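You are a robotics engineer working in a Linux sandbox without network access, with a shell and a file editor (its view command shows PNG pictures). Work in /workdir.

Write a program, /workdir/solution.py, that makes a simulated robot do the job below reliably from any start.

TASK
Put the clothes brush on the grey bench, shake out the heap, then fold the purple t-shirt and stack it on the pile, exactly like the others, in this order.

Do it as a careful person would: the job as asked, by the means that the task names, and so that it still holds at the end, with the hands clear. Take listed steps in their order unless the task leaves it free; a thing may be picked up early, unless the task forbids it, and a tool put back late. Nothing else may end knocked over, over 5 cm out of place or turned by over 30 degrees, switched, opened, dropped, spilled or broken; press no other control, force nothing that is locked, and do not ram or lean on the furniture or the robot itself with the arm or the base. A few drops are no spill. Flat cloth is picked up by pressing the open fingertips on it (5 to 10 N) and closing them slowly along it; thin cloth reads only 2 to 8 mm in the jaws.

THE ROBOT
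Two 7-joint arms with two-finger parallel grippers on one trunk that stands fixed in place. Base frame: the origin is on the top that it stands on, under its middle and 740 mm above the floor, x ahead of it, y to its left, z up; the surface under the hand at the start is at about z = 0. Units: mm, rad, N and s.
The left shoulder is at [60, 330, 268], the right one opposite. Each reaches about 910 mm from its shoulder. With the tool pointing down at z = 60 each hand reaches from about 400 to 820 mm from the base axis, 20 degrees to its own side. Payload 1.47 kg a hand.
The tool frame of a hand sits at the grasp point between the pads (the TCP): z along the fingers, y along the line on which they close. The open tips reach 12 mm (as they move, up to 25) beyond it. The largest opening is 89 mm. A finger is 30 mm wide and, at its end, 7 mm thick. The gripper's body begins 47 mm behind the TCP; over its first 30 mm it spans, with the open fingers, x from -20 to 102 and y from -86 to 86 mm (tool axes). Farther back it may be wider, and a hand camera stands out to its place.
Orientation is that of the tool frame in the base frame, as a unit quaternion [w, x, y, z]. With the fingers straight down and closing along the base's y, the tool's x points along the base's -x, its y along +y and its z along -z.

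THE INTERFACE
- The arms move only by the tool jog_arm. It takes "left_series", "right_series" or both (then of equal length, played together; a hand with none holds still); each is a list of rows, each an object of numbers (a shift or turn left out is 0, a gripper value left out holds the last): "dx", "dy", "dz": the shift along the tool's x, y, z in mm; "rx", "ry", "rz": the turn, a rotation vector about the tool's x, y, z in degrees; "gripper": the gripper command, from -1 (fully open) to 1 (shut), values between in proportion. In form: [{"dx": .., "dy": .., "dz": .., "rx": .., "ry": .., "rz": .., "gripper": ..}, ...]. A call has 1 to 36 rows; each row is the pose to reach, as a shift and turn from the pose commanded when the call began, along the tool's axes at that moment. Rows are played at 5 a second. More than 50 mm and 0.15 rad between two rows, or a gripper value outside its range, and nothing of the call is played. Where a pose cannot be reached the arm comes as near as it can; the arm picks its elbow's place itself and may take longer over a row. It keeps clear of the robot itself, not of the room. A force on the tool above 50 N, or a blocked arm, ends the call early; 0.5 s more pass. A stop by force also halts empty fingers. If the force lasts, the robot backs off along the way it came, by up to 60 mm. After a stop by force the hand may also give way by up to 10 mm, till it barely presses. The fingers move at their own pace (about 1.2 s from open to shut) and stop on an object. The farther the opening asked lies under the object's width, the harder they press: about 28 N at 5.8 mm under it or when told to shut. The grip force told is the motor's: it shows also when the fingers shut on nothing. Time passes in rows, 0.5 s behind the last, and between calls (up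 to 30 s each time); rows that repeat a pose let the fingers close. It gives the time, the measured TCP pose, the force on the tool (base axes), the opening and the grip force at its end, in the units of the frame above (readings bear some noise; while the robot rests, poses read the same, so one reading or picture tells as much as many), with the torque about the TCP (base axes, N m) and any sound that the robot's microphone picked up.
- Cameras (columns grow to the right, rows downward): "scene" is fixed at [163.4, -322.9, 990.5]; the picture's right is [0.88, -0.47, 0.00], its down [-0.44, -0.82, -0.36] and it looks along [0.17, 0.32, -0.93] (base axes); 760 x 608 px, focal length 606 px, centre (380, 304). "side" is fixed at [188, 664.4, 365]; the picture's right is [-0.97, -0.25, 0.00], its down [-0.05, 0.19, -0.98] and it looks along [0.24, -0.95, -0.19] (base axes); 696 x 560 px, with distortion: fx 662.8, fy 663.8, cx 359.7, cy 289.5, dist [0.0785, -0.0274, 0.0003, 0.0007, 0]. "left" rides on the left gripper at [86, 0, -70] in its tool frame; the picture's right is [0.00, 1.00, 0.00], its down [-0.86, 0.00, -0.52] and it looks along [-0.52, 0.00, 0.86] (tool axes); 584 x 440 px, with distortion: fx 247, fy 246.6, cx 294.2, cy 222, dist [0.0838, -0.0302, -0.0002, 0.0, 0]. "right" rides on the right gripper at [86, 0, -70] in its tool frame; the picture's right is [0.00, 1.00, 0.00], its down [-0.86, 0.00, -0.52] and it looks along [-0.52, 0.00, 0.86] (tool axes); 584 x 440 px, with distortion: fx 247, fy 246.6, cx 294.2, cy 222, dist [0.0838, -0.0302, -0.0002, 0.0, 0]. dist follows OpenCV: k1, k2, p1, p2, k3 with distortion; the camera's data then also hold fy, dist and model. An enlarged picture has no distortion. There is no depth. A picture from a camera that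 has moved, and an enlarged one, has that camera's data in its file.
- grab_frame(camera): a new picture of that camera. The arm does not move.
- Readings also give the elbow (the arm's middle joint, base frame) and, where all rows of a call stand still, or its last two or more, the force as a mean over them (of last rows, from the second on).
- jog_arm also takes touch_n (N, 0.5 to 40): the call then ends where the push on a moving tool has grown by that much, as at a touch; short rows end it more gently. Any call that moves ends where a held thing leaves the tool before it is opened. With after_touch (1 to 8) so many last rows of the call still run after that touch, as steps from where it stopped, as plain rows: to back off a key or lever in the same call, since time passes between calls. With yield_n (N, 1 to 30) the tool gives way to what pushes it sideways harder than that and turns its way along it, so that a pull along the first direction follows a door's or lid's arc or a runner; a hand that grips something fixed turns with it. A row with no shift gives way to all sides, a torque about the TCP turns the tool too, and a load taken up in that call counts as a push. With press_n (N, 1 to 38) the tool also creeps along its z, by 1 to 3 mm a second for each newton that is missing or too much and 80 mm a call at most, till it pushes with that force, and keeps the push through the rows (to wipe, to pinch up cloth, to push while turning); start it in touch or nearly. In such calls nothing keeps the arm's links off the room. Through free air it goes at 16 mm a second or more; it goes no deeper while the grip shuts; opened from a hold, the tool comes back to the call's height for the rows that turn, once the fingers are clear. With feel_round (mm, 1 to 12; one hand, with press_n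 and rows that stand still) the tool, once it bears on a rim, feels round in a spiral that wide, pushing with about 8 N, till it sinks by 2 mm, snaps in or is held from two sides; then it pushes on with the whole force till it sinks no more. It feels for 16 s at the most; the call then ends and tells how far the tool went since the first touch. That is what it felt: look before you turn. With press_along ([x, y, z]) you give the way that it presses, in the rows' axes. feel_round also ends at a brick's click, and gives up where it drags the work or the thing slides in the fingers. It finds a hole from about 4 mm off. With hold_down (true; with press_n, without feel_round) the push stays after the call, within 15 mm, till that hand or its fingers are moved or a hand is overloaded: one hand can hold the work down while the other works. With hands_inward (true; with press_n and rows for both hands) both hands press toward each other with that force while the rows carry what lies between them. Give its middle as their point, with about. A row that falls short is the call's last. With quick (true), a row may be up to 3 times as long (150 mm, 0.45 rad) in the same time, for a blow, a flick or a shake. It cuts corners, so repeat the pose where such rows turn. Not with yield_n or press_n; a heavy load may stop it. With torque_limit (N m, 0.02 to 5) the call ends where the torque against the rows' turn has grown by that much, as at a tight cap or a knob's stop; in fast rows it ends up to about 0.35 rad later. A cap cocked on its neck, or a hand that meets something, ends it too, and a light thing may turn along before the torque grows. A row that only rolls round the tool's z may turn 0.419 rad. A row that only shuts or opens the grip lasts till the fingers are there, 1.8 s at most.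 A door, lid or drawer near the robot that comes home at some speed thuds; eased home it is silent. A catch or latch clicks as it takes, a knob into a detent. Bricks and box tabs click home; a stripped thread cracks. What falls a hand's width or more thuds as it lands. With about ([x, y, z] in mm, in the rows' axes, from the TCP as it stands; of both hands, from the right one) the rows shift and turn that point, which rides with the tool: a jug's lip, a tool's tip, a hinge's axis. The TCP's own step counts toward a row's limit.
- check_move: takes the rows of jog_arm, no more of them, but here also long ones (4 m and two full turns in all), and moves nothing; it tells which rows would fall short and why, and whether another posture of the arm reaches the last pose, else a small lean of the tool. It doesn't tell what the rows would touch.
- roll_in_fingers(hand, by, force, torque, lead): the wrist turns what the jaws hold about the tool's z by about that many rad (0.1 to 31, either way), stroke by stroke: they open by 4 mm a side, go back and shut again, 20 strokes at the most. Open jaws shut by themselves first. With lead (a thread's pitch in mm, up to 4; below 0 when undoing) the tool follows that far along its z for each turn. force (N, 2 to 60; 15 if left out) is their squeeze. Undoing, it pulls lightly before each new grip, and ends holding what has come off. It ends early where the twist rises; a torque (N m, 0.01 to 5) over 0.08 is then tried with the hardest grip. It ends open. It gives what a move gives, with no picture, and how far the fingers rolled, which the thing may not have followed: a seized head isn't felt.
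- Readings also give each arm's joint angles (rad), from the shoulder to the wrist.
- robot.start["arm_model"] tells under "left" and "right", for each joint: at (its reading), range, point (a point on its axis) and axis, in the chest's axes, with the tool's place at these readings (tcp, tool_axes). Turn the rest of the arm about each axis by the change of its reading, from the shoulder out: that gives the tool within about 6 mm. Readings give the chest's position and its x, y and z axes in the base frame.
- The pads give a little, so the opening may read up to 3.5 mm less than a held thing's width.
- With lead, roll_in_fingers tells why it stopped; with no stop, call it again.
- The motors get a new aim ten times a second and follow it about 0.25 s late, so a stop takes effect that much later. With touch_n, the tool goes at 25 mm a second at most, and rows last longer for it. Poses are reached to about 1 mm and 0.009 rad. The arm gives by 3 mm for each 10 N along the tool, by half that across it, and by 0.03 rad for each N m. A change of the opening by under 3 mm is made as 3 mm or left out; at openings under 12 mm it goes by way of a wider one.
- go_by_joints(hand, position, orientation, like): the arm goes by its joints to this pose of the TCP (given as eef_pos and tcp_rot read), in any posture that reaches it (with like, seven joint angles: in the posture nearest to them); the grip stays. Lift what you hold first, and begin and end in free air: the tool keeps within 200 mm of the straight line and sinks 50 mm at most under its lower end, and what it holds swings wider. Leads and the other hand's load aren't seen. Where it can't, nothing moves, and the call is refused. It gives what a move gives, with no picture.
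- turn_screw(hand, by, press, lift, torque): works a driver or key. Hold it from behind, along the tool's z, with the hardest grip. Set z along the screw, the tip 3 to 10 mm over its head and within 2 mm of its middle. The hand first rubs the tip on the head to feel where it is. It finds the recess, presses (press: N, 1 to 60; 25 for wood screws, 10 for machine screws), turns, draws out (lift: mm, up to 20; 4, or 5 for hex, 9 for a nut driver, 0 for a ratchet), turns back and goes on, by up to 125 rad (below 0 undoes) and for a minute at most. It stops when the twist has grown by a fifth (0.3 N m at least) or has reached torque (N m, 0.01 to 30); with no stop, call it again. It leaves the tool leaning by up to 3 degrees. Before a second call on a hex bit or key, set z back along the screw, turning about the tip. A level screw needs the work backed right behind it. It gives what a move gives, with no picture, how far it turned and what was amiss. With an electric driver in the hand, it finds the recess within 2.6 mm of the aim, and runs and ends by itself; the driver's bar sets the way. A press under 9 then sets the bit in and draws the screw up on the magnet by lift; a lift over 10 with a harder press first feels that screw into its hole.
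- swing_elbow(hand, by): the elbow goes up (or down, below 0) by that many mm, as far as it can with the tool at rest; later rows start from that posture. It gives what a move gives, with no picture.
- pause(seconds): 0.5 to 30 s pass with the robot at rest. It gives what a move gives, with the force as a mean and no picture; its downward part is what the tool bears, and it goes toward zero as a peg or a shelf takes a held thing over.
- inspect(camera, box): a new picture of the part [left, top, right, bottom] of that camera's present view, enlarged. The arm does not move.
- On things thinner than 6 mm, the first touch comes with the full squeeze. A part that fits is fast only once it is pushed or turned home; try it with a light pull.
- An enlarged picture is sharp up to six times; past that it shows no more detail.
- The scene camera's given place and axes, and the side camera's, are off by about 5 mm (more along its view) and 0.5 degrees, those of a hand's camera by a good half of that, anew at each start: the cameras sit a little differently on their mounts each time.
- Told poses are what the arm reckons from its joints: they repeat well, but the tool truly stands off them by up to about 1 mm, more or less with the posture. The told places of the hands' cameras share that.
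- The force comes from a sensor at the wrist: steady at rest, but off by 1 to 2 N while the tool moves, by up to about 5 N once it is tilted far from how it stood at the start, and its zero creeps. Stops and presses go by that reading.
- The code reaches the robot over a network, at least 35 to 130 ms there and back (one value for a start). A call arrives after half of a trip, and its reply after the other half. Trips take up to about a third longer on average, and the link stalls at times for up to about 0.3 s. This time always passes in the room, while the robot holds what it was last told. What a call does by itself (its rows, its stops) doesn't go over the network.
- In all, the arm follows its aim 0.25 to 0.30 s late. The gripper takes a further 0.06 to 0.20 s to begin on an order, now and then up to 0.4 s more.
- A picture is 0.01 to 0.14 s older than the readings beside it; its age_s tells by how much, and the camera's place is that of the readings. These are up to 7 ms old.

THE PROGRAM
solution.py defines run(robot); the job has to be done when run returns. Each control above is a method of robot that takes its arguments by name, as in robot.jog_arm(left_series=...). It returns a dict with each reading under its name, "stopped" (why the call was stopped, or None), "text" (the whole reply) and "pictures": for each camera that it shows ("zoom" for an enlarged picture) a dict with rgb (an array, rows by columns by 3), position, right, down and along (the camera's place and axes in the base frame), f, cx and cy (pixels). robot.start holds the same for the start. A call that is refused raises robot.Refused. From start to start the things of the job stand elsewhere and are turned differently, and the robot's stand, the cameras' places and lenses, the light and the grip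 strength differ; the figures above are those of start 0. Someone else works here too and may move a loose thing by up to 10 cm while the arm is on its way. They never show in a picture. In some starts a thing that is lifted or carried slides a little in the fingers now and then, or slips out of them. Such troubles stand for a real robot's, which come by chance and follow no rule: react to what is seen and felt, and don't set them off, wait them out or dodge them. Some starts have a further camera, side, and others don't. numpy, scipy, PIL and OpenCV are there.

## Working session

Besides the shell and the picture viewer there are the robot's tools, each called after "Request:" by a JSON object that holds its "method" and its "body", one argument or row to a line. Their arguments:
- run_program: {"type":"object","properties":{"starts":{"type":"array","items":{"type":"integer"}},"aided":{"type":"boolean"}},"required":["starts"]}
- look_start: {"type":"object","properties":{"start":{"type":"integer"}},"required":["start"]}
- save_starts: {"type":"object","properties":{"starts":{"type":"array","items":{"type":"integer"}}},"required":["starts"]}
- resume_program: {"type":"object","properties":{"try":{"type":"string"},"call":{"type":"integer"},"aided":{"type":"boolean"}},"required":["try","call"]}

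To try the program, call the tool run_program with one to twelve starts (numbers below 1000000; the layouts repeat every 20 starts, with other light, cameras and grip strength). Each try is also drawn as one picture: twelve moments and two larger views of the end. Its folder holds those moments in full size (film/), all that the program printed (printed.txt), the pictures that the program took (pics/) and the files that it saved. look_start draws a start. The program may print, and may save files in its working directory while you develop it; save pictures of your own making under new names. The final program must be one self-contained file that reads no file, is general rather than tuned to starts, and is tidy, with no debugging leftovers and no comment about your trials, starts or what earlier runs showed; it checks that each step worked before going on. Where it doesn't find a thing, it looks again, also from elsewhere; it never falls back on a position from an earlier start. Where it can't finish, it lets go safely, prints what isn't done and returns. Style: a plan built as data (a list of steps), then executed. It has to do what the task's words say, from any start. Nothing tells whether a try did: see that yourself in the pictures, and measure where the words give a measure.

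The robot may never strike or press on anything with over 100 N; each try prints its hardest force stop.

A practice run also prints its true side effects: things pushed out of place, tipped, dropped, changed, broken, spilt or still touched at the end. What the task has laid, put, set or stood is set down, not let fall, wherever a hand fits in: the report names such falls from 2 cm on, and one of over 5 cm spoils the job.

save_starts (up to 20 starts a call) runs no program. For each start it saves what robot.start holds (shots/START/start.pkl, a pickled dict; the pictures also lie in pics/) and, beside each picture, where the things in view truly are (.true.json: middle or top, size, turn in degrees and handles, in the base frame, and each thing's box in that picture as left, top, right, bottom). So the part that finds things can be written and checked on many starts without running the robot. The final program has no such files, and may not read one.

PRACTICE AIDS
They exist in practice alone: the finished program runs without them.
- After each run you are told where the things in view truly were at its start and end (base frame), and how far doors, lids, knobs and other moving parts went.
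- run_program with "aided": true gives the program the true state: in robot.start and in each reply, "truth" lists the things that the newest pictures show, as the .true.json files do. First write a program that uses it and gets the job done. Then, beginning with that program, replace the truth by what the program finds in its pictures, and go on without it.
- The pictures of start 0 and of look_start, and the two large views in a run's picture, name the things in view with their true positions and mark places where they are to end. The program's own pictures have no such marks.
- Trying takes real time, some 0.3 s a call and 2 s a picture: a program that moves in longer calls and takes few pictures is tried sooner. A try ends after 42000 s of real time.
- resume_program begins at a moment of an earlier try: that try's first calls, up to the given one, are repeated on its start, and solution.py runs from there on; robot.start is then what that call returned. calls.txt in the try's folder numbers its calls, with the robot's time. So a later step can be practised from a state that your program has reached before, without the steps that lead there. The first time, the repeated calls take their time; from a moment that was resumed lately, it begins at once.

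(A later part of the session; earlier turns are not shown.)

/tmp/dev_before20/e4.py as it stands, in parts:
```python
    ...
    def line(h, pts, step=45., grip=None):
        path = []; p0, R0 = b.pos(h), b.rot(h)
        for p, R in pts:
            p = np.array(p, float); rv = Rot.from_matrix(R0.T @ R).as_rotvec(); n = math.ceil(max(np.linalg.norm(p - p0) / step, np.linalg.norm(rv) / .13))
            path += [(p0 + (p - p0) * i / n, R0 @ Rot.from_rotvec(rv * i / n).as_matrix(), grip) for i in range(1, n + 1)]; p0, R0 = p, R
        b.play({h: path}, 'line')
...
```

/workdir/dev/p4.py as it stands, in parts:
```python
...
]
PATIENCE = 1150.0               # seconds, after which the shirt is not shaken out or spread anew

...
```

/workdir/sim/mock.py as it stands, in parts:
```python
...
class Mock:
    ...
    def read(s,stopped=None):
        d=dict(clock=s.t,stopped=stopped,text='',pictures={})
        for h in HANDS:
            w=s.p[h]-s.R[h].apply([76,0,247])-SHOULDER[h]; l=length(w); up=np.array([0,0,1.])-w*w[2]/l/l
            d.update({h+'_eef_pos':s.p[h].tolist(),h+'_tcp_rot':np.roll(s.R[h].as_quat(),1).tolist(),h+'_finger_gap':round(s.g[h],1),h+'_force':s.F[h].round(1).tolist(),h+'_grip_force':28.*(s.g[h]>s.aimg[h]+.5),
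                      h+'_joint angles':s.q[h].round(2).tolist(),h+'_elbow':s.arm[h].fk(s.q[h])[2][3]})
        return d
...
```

View /tmp/m.png

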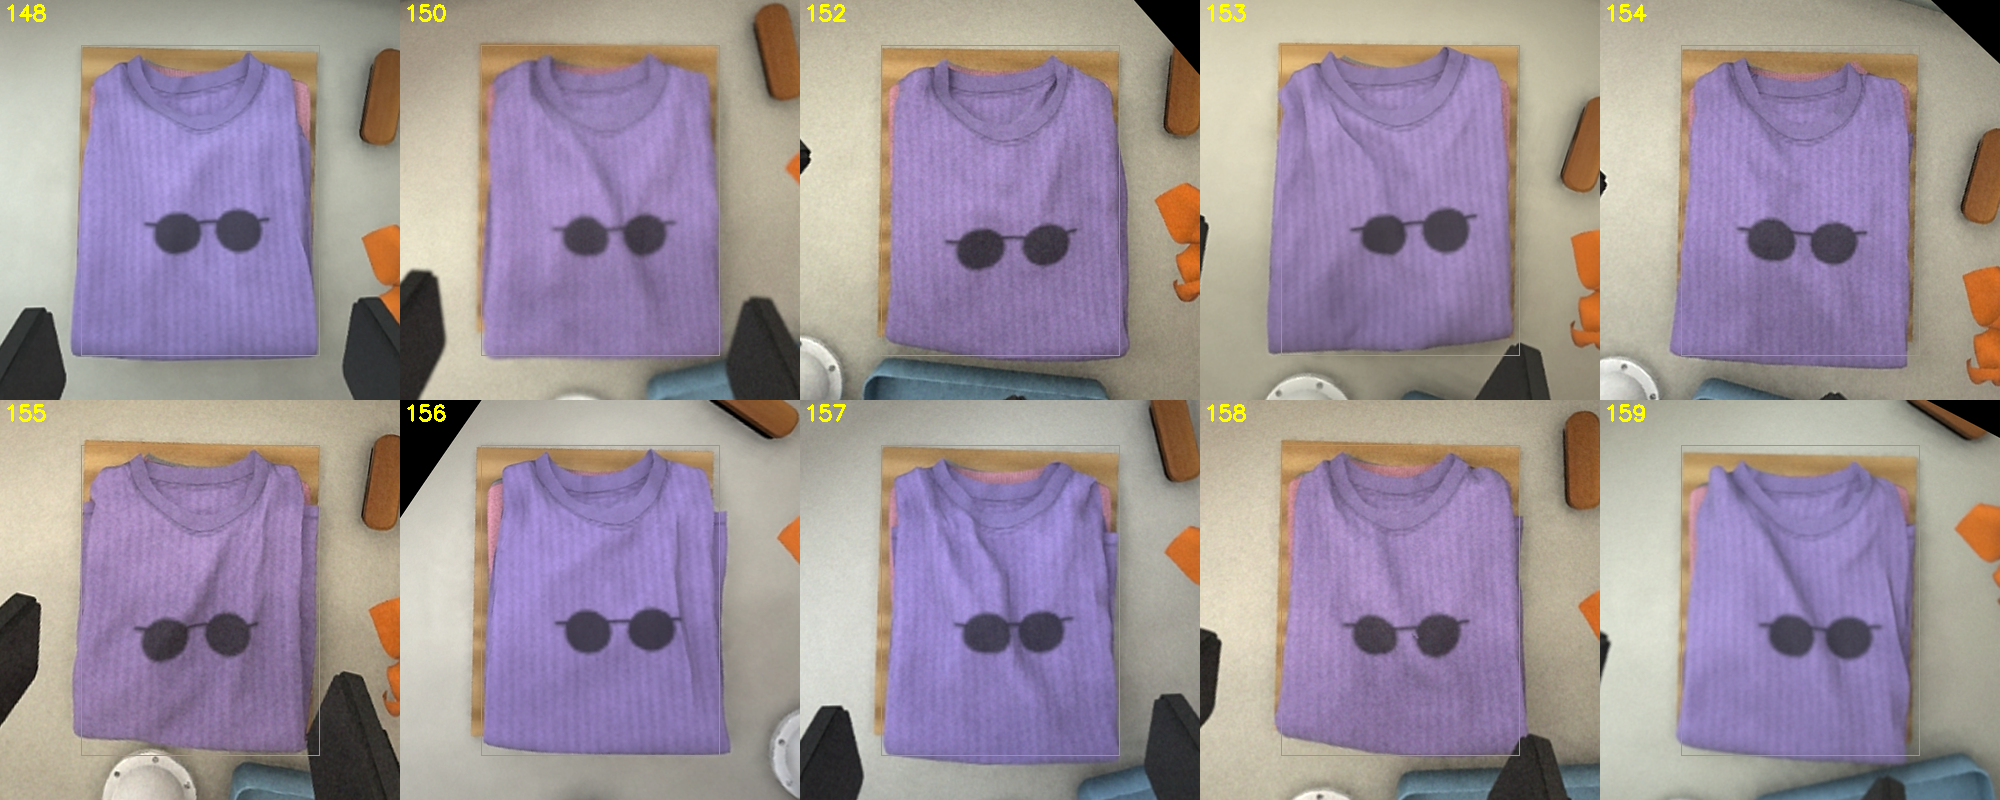

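View /workdir/runs/038_start152/film.png

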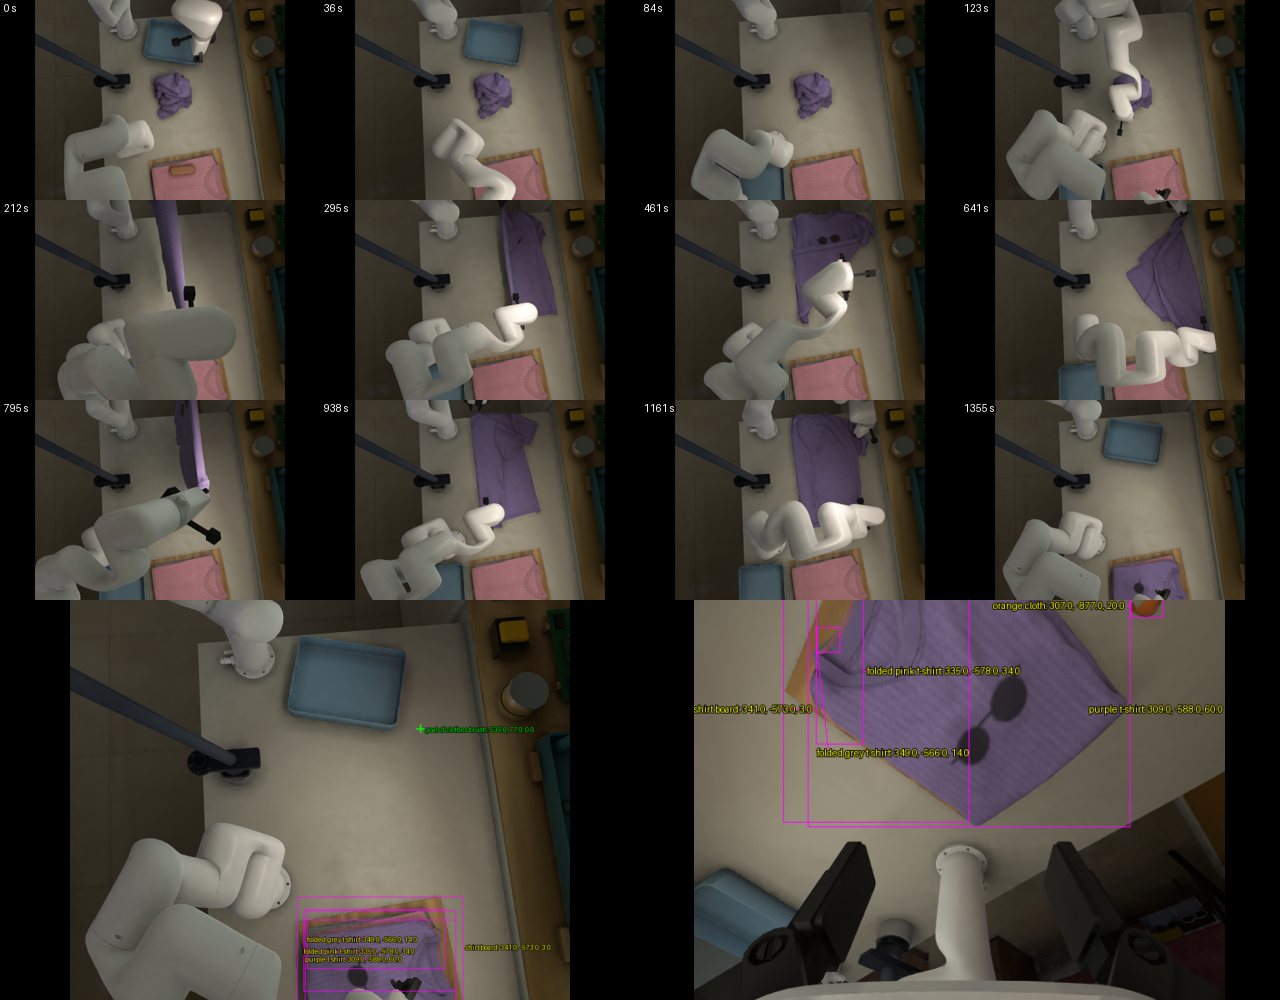

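```bash
cd /workdir; python3 - <<'EOF'
import json,glob
f=sorted(glob.glob('/workdir/shots/12/pics/*scene*.true.json'))
print(f and open(f[0]).read()[:900])
EOF
python3 - <<'EOF'
import cv2,numpy as np,glob
m=cv2.imread('/tmp/m.png'); crops=[]
for k in (0,1,2,4):
    c=cv2.resize(m[450:610,400*k+240:400*k+345],None,fx=4,fy=4,interpolation=cv2.INTER_CUBIC); cv2.line(c,(20,620),(70,620),(0,255,255),3); cv2.putText(c,f'{155+k}  bar 15 mm',(20,605),0,.7,(0,255,255),2); crops.append(c)
top=np.hstack(crops)
bot=np.hstack([cv2.resize(cv2.imread(f'/workdir/runs/038_start{s}/film.png')[:600],(840,394)) for s in (149,151)])
cv2.imwrite('/tmp/m2.png',np.vstack([top,bot]))
EOF
```

```text
{"time_s": 0.0, "things": [{"name": "clothes brush", "centre": [302.0, -481.0, 59.0], "size": [126.0, 42.0, 30.0], "yaw": -1.0, "tilt": 0, "foot_top_z": [44.0, 74.0], "box": [575, 423, 627, 521]}, {"name": "grey bench", "top": [295.0, -303.0, 0.0], "size": [1380.0, 780.0], "yaw": -90.0}, {"name": "purple t-shirt", "centre": [287.0, -70.0, 44.0], "corners": [[197.0, 1.0, 3.0], [221.0, -215.0, 7.0], [395.0, -141.0, 10.0], [350.0, 5.0, 62.0]], "top_z": 144.0, "own_corners": [[193.0, -78.0, 3.0], [297.0, -52.0, 2.0], [206.0, -195.0, 12.0], [218.0, -11.0, 1.0]], "lies_open": 0.12, "neck": [396.0, -102.0, 4.0], "box": [228, 294, 392, 469]}, {"name": "folded pink t-shirt", "centre": [335.0, -578.0, 34.0], "size": [286.0, 372.0, 20.0], "yaw": -84.0, "tilt": 0, "foot_top_z": [25.0, 44.0], "box": [551, 361, 736, 608]}, {"name": "laundry tray", "centre": [325.0, 215.0, 25.0], "size": [310.0, 230.0,
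```

View /tmp/m2.png

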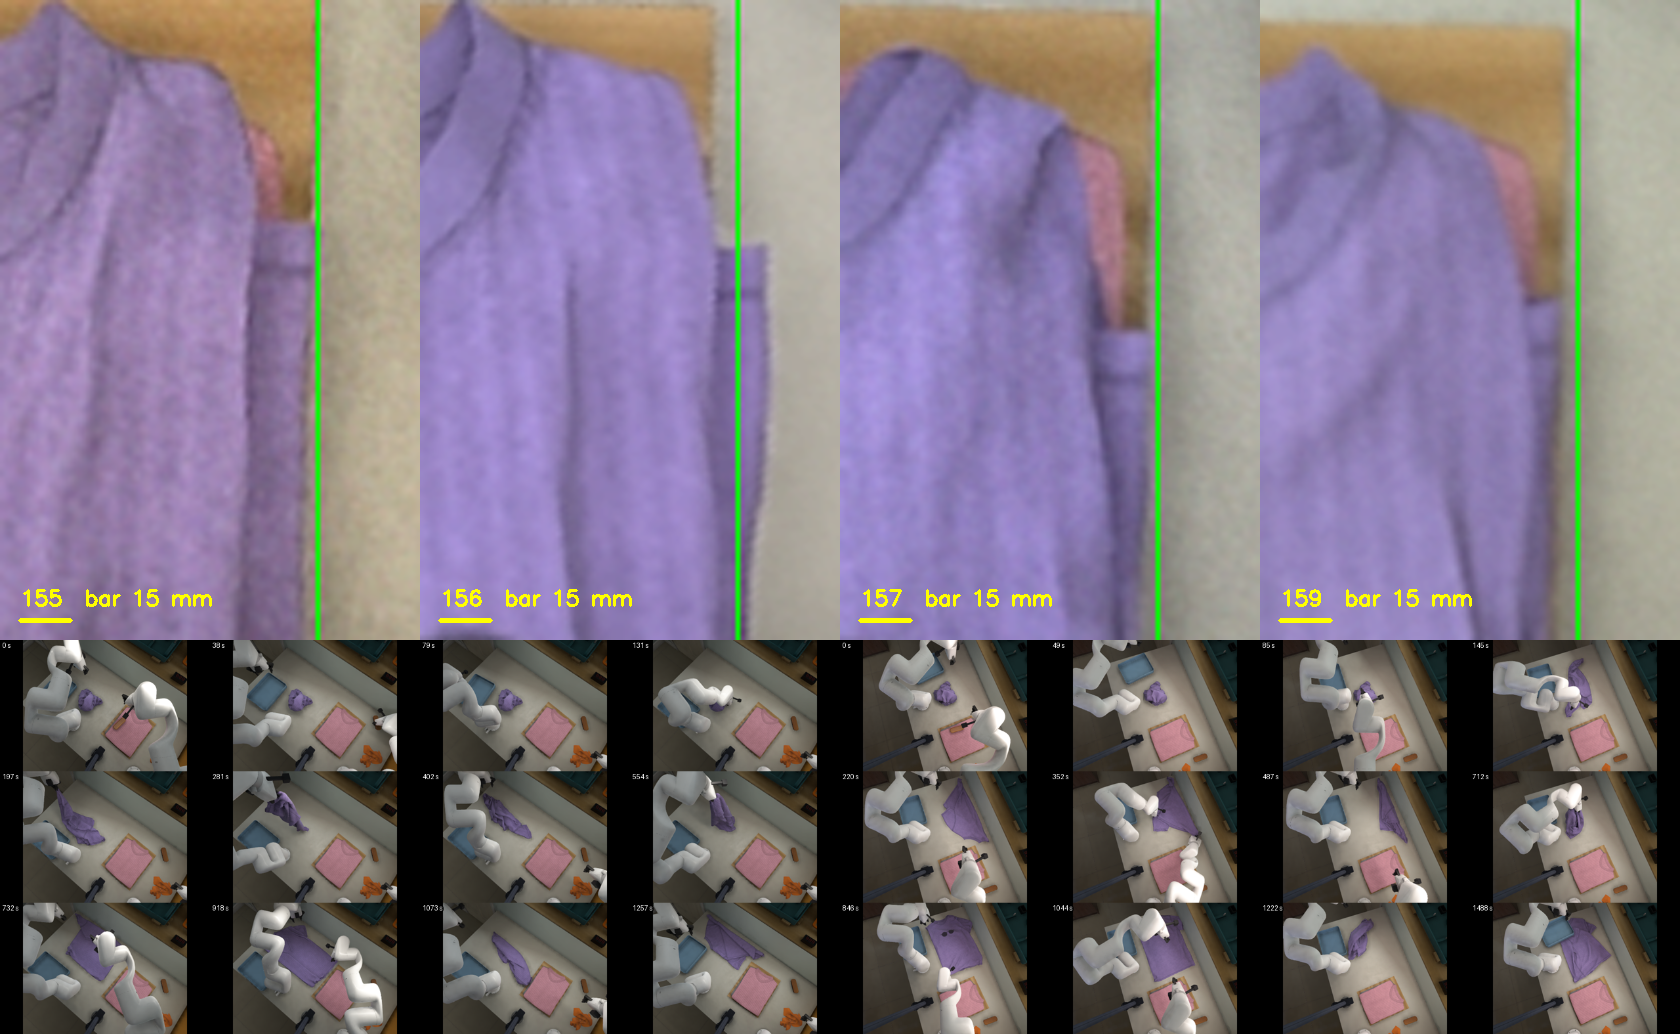

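View /workdir/start0/pics/000_scene.png

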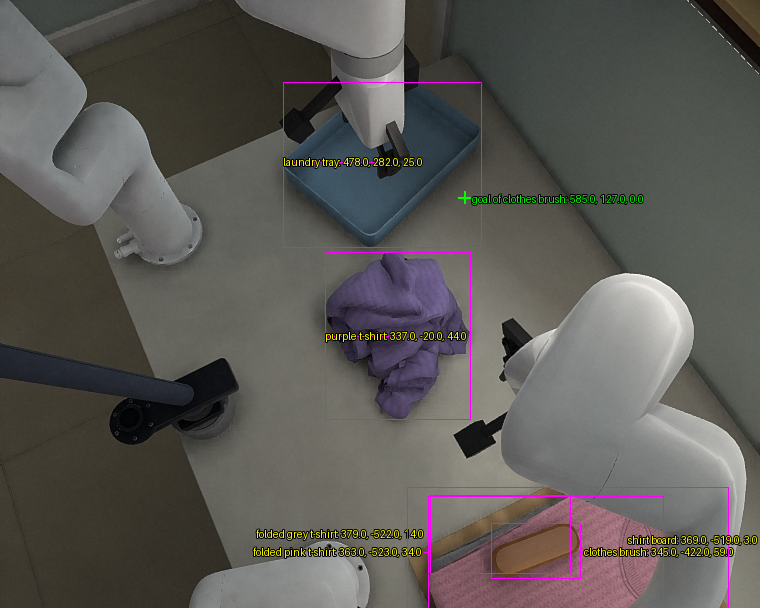

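```bash
cd /workdir; sed -i 's/^PATIENCE = 1150.0/PATIENCE = 1900.0/' dev/p4.py; bash dev/mk.sh p1.py p2.py p3.py p4.py; diff runs/038_start148/solution.py solution.py; mkdir -p /tmp/alone && cp solution.py /tmp/alone && cd /tmp/alone && python3 -c "import solution; print(len(solution.PLAN), 'steps', solution.run)"
```

```text
1678c1678
< PATIENCE = 1150.0               # seconds, after which the shirt is not shaken out or spread anew
---
> PATIENCE = 1900.0               # seconds, after which the shirt is not shaken out or spread anew
18 steps <function run at 0x7f8ed84be0c0>
```

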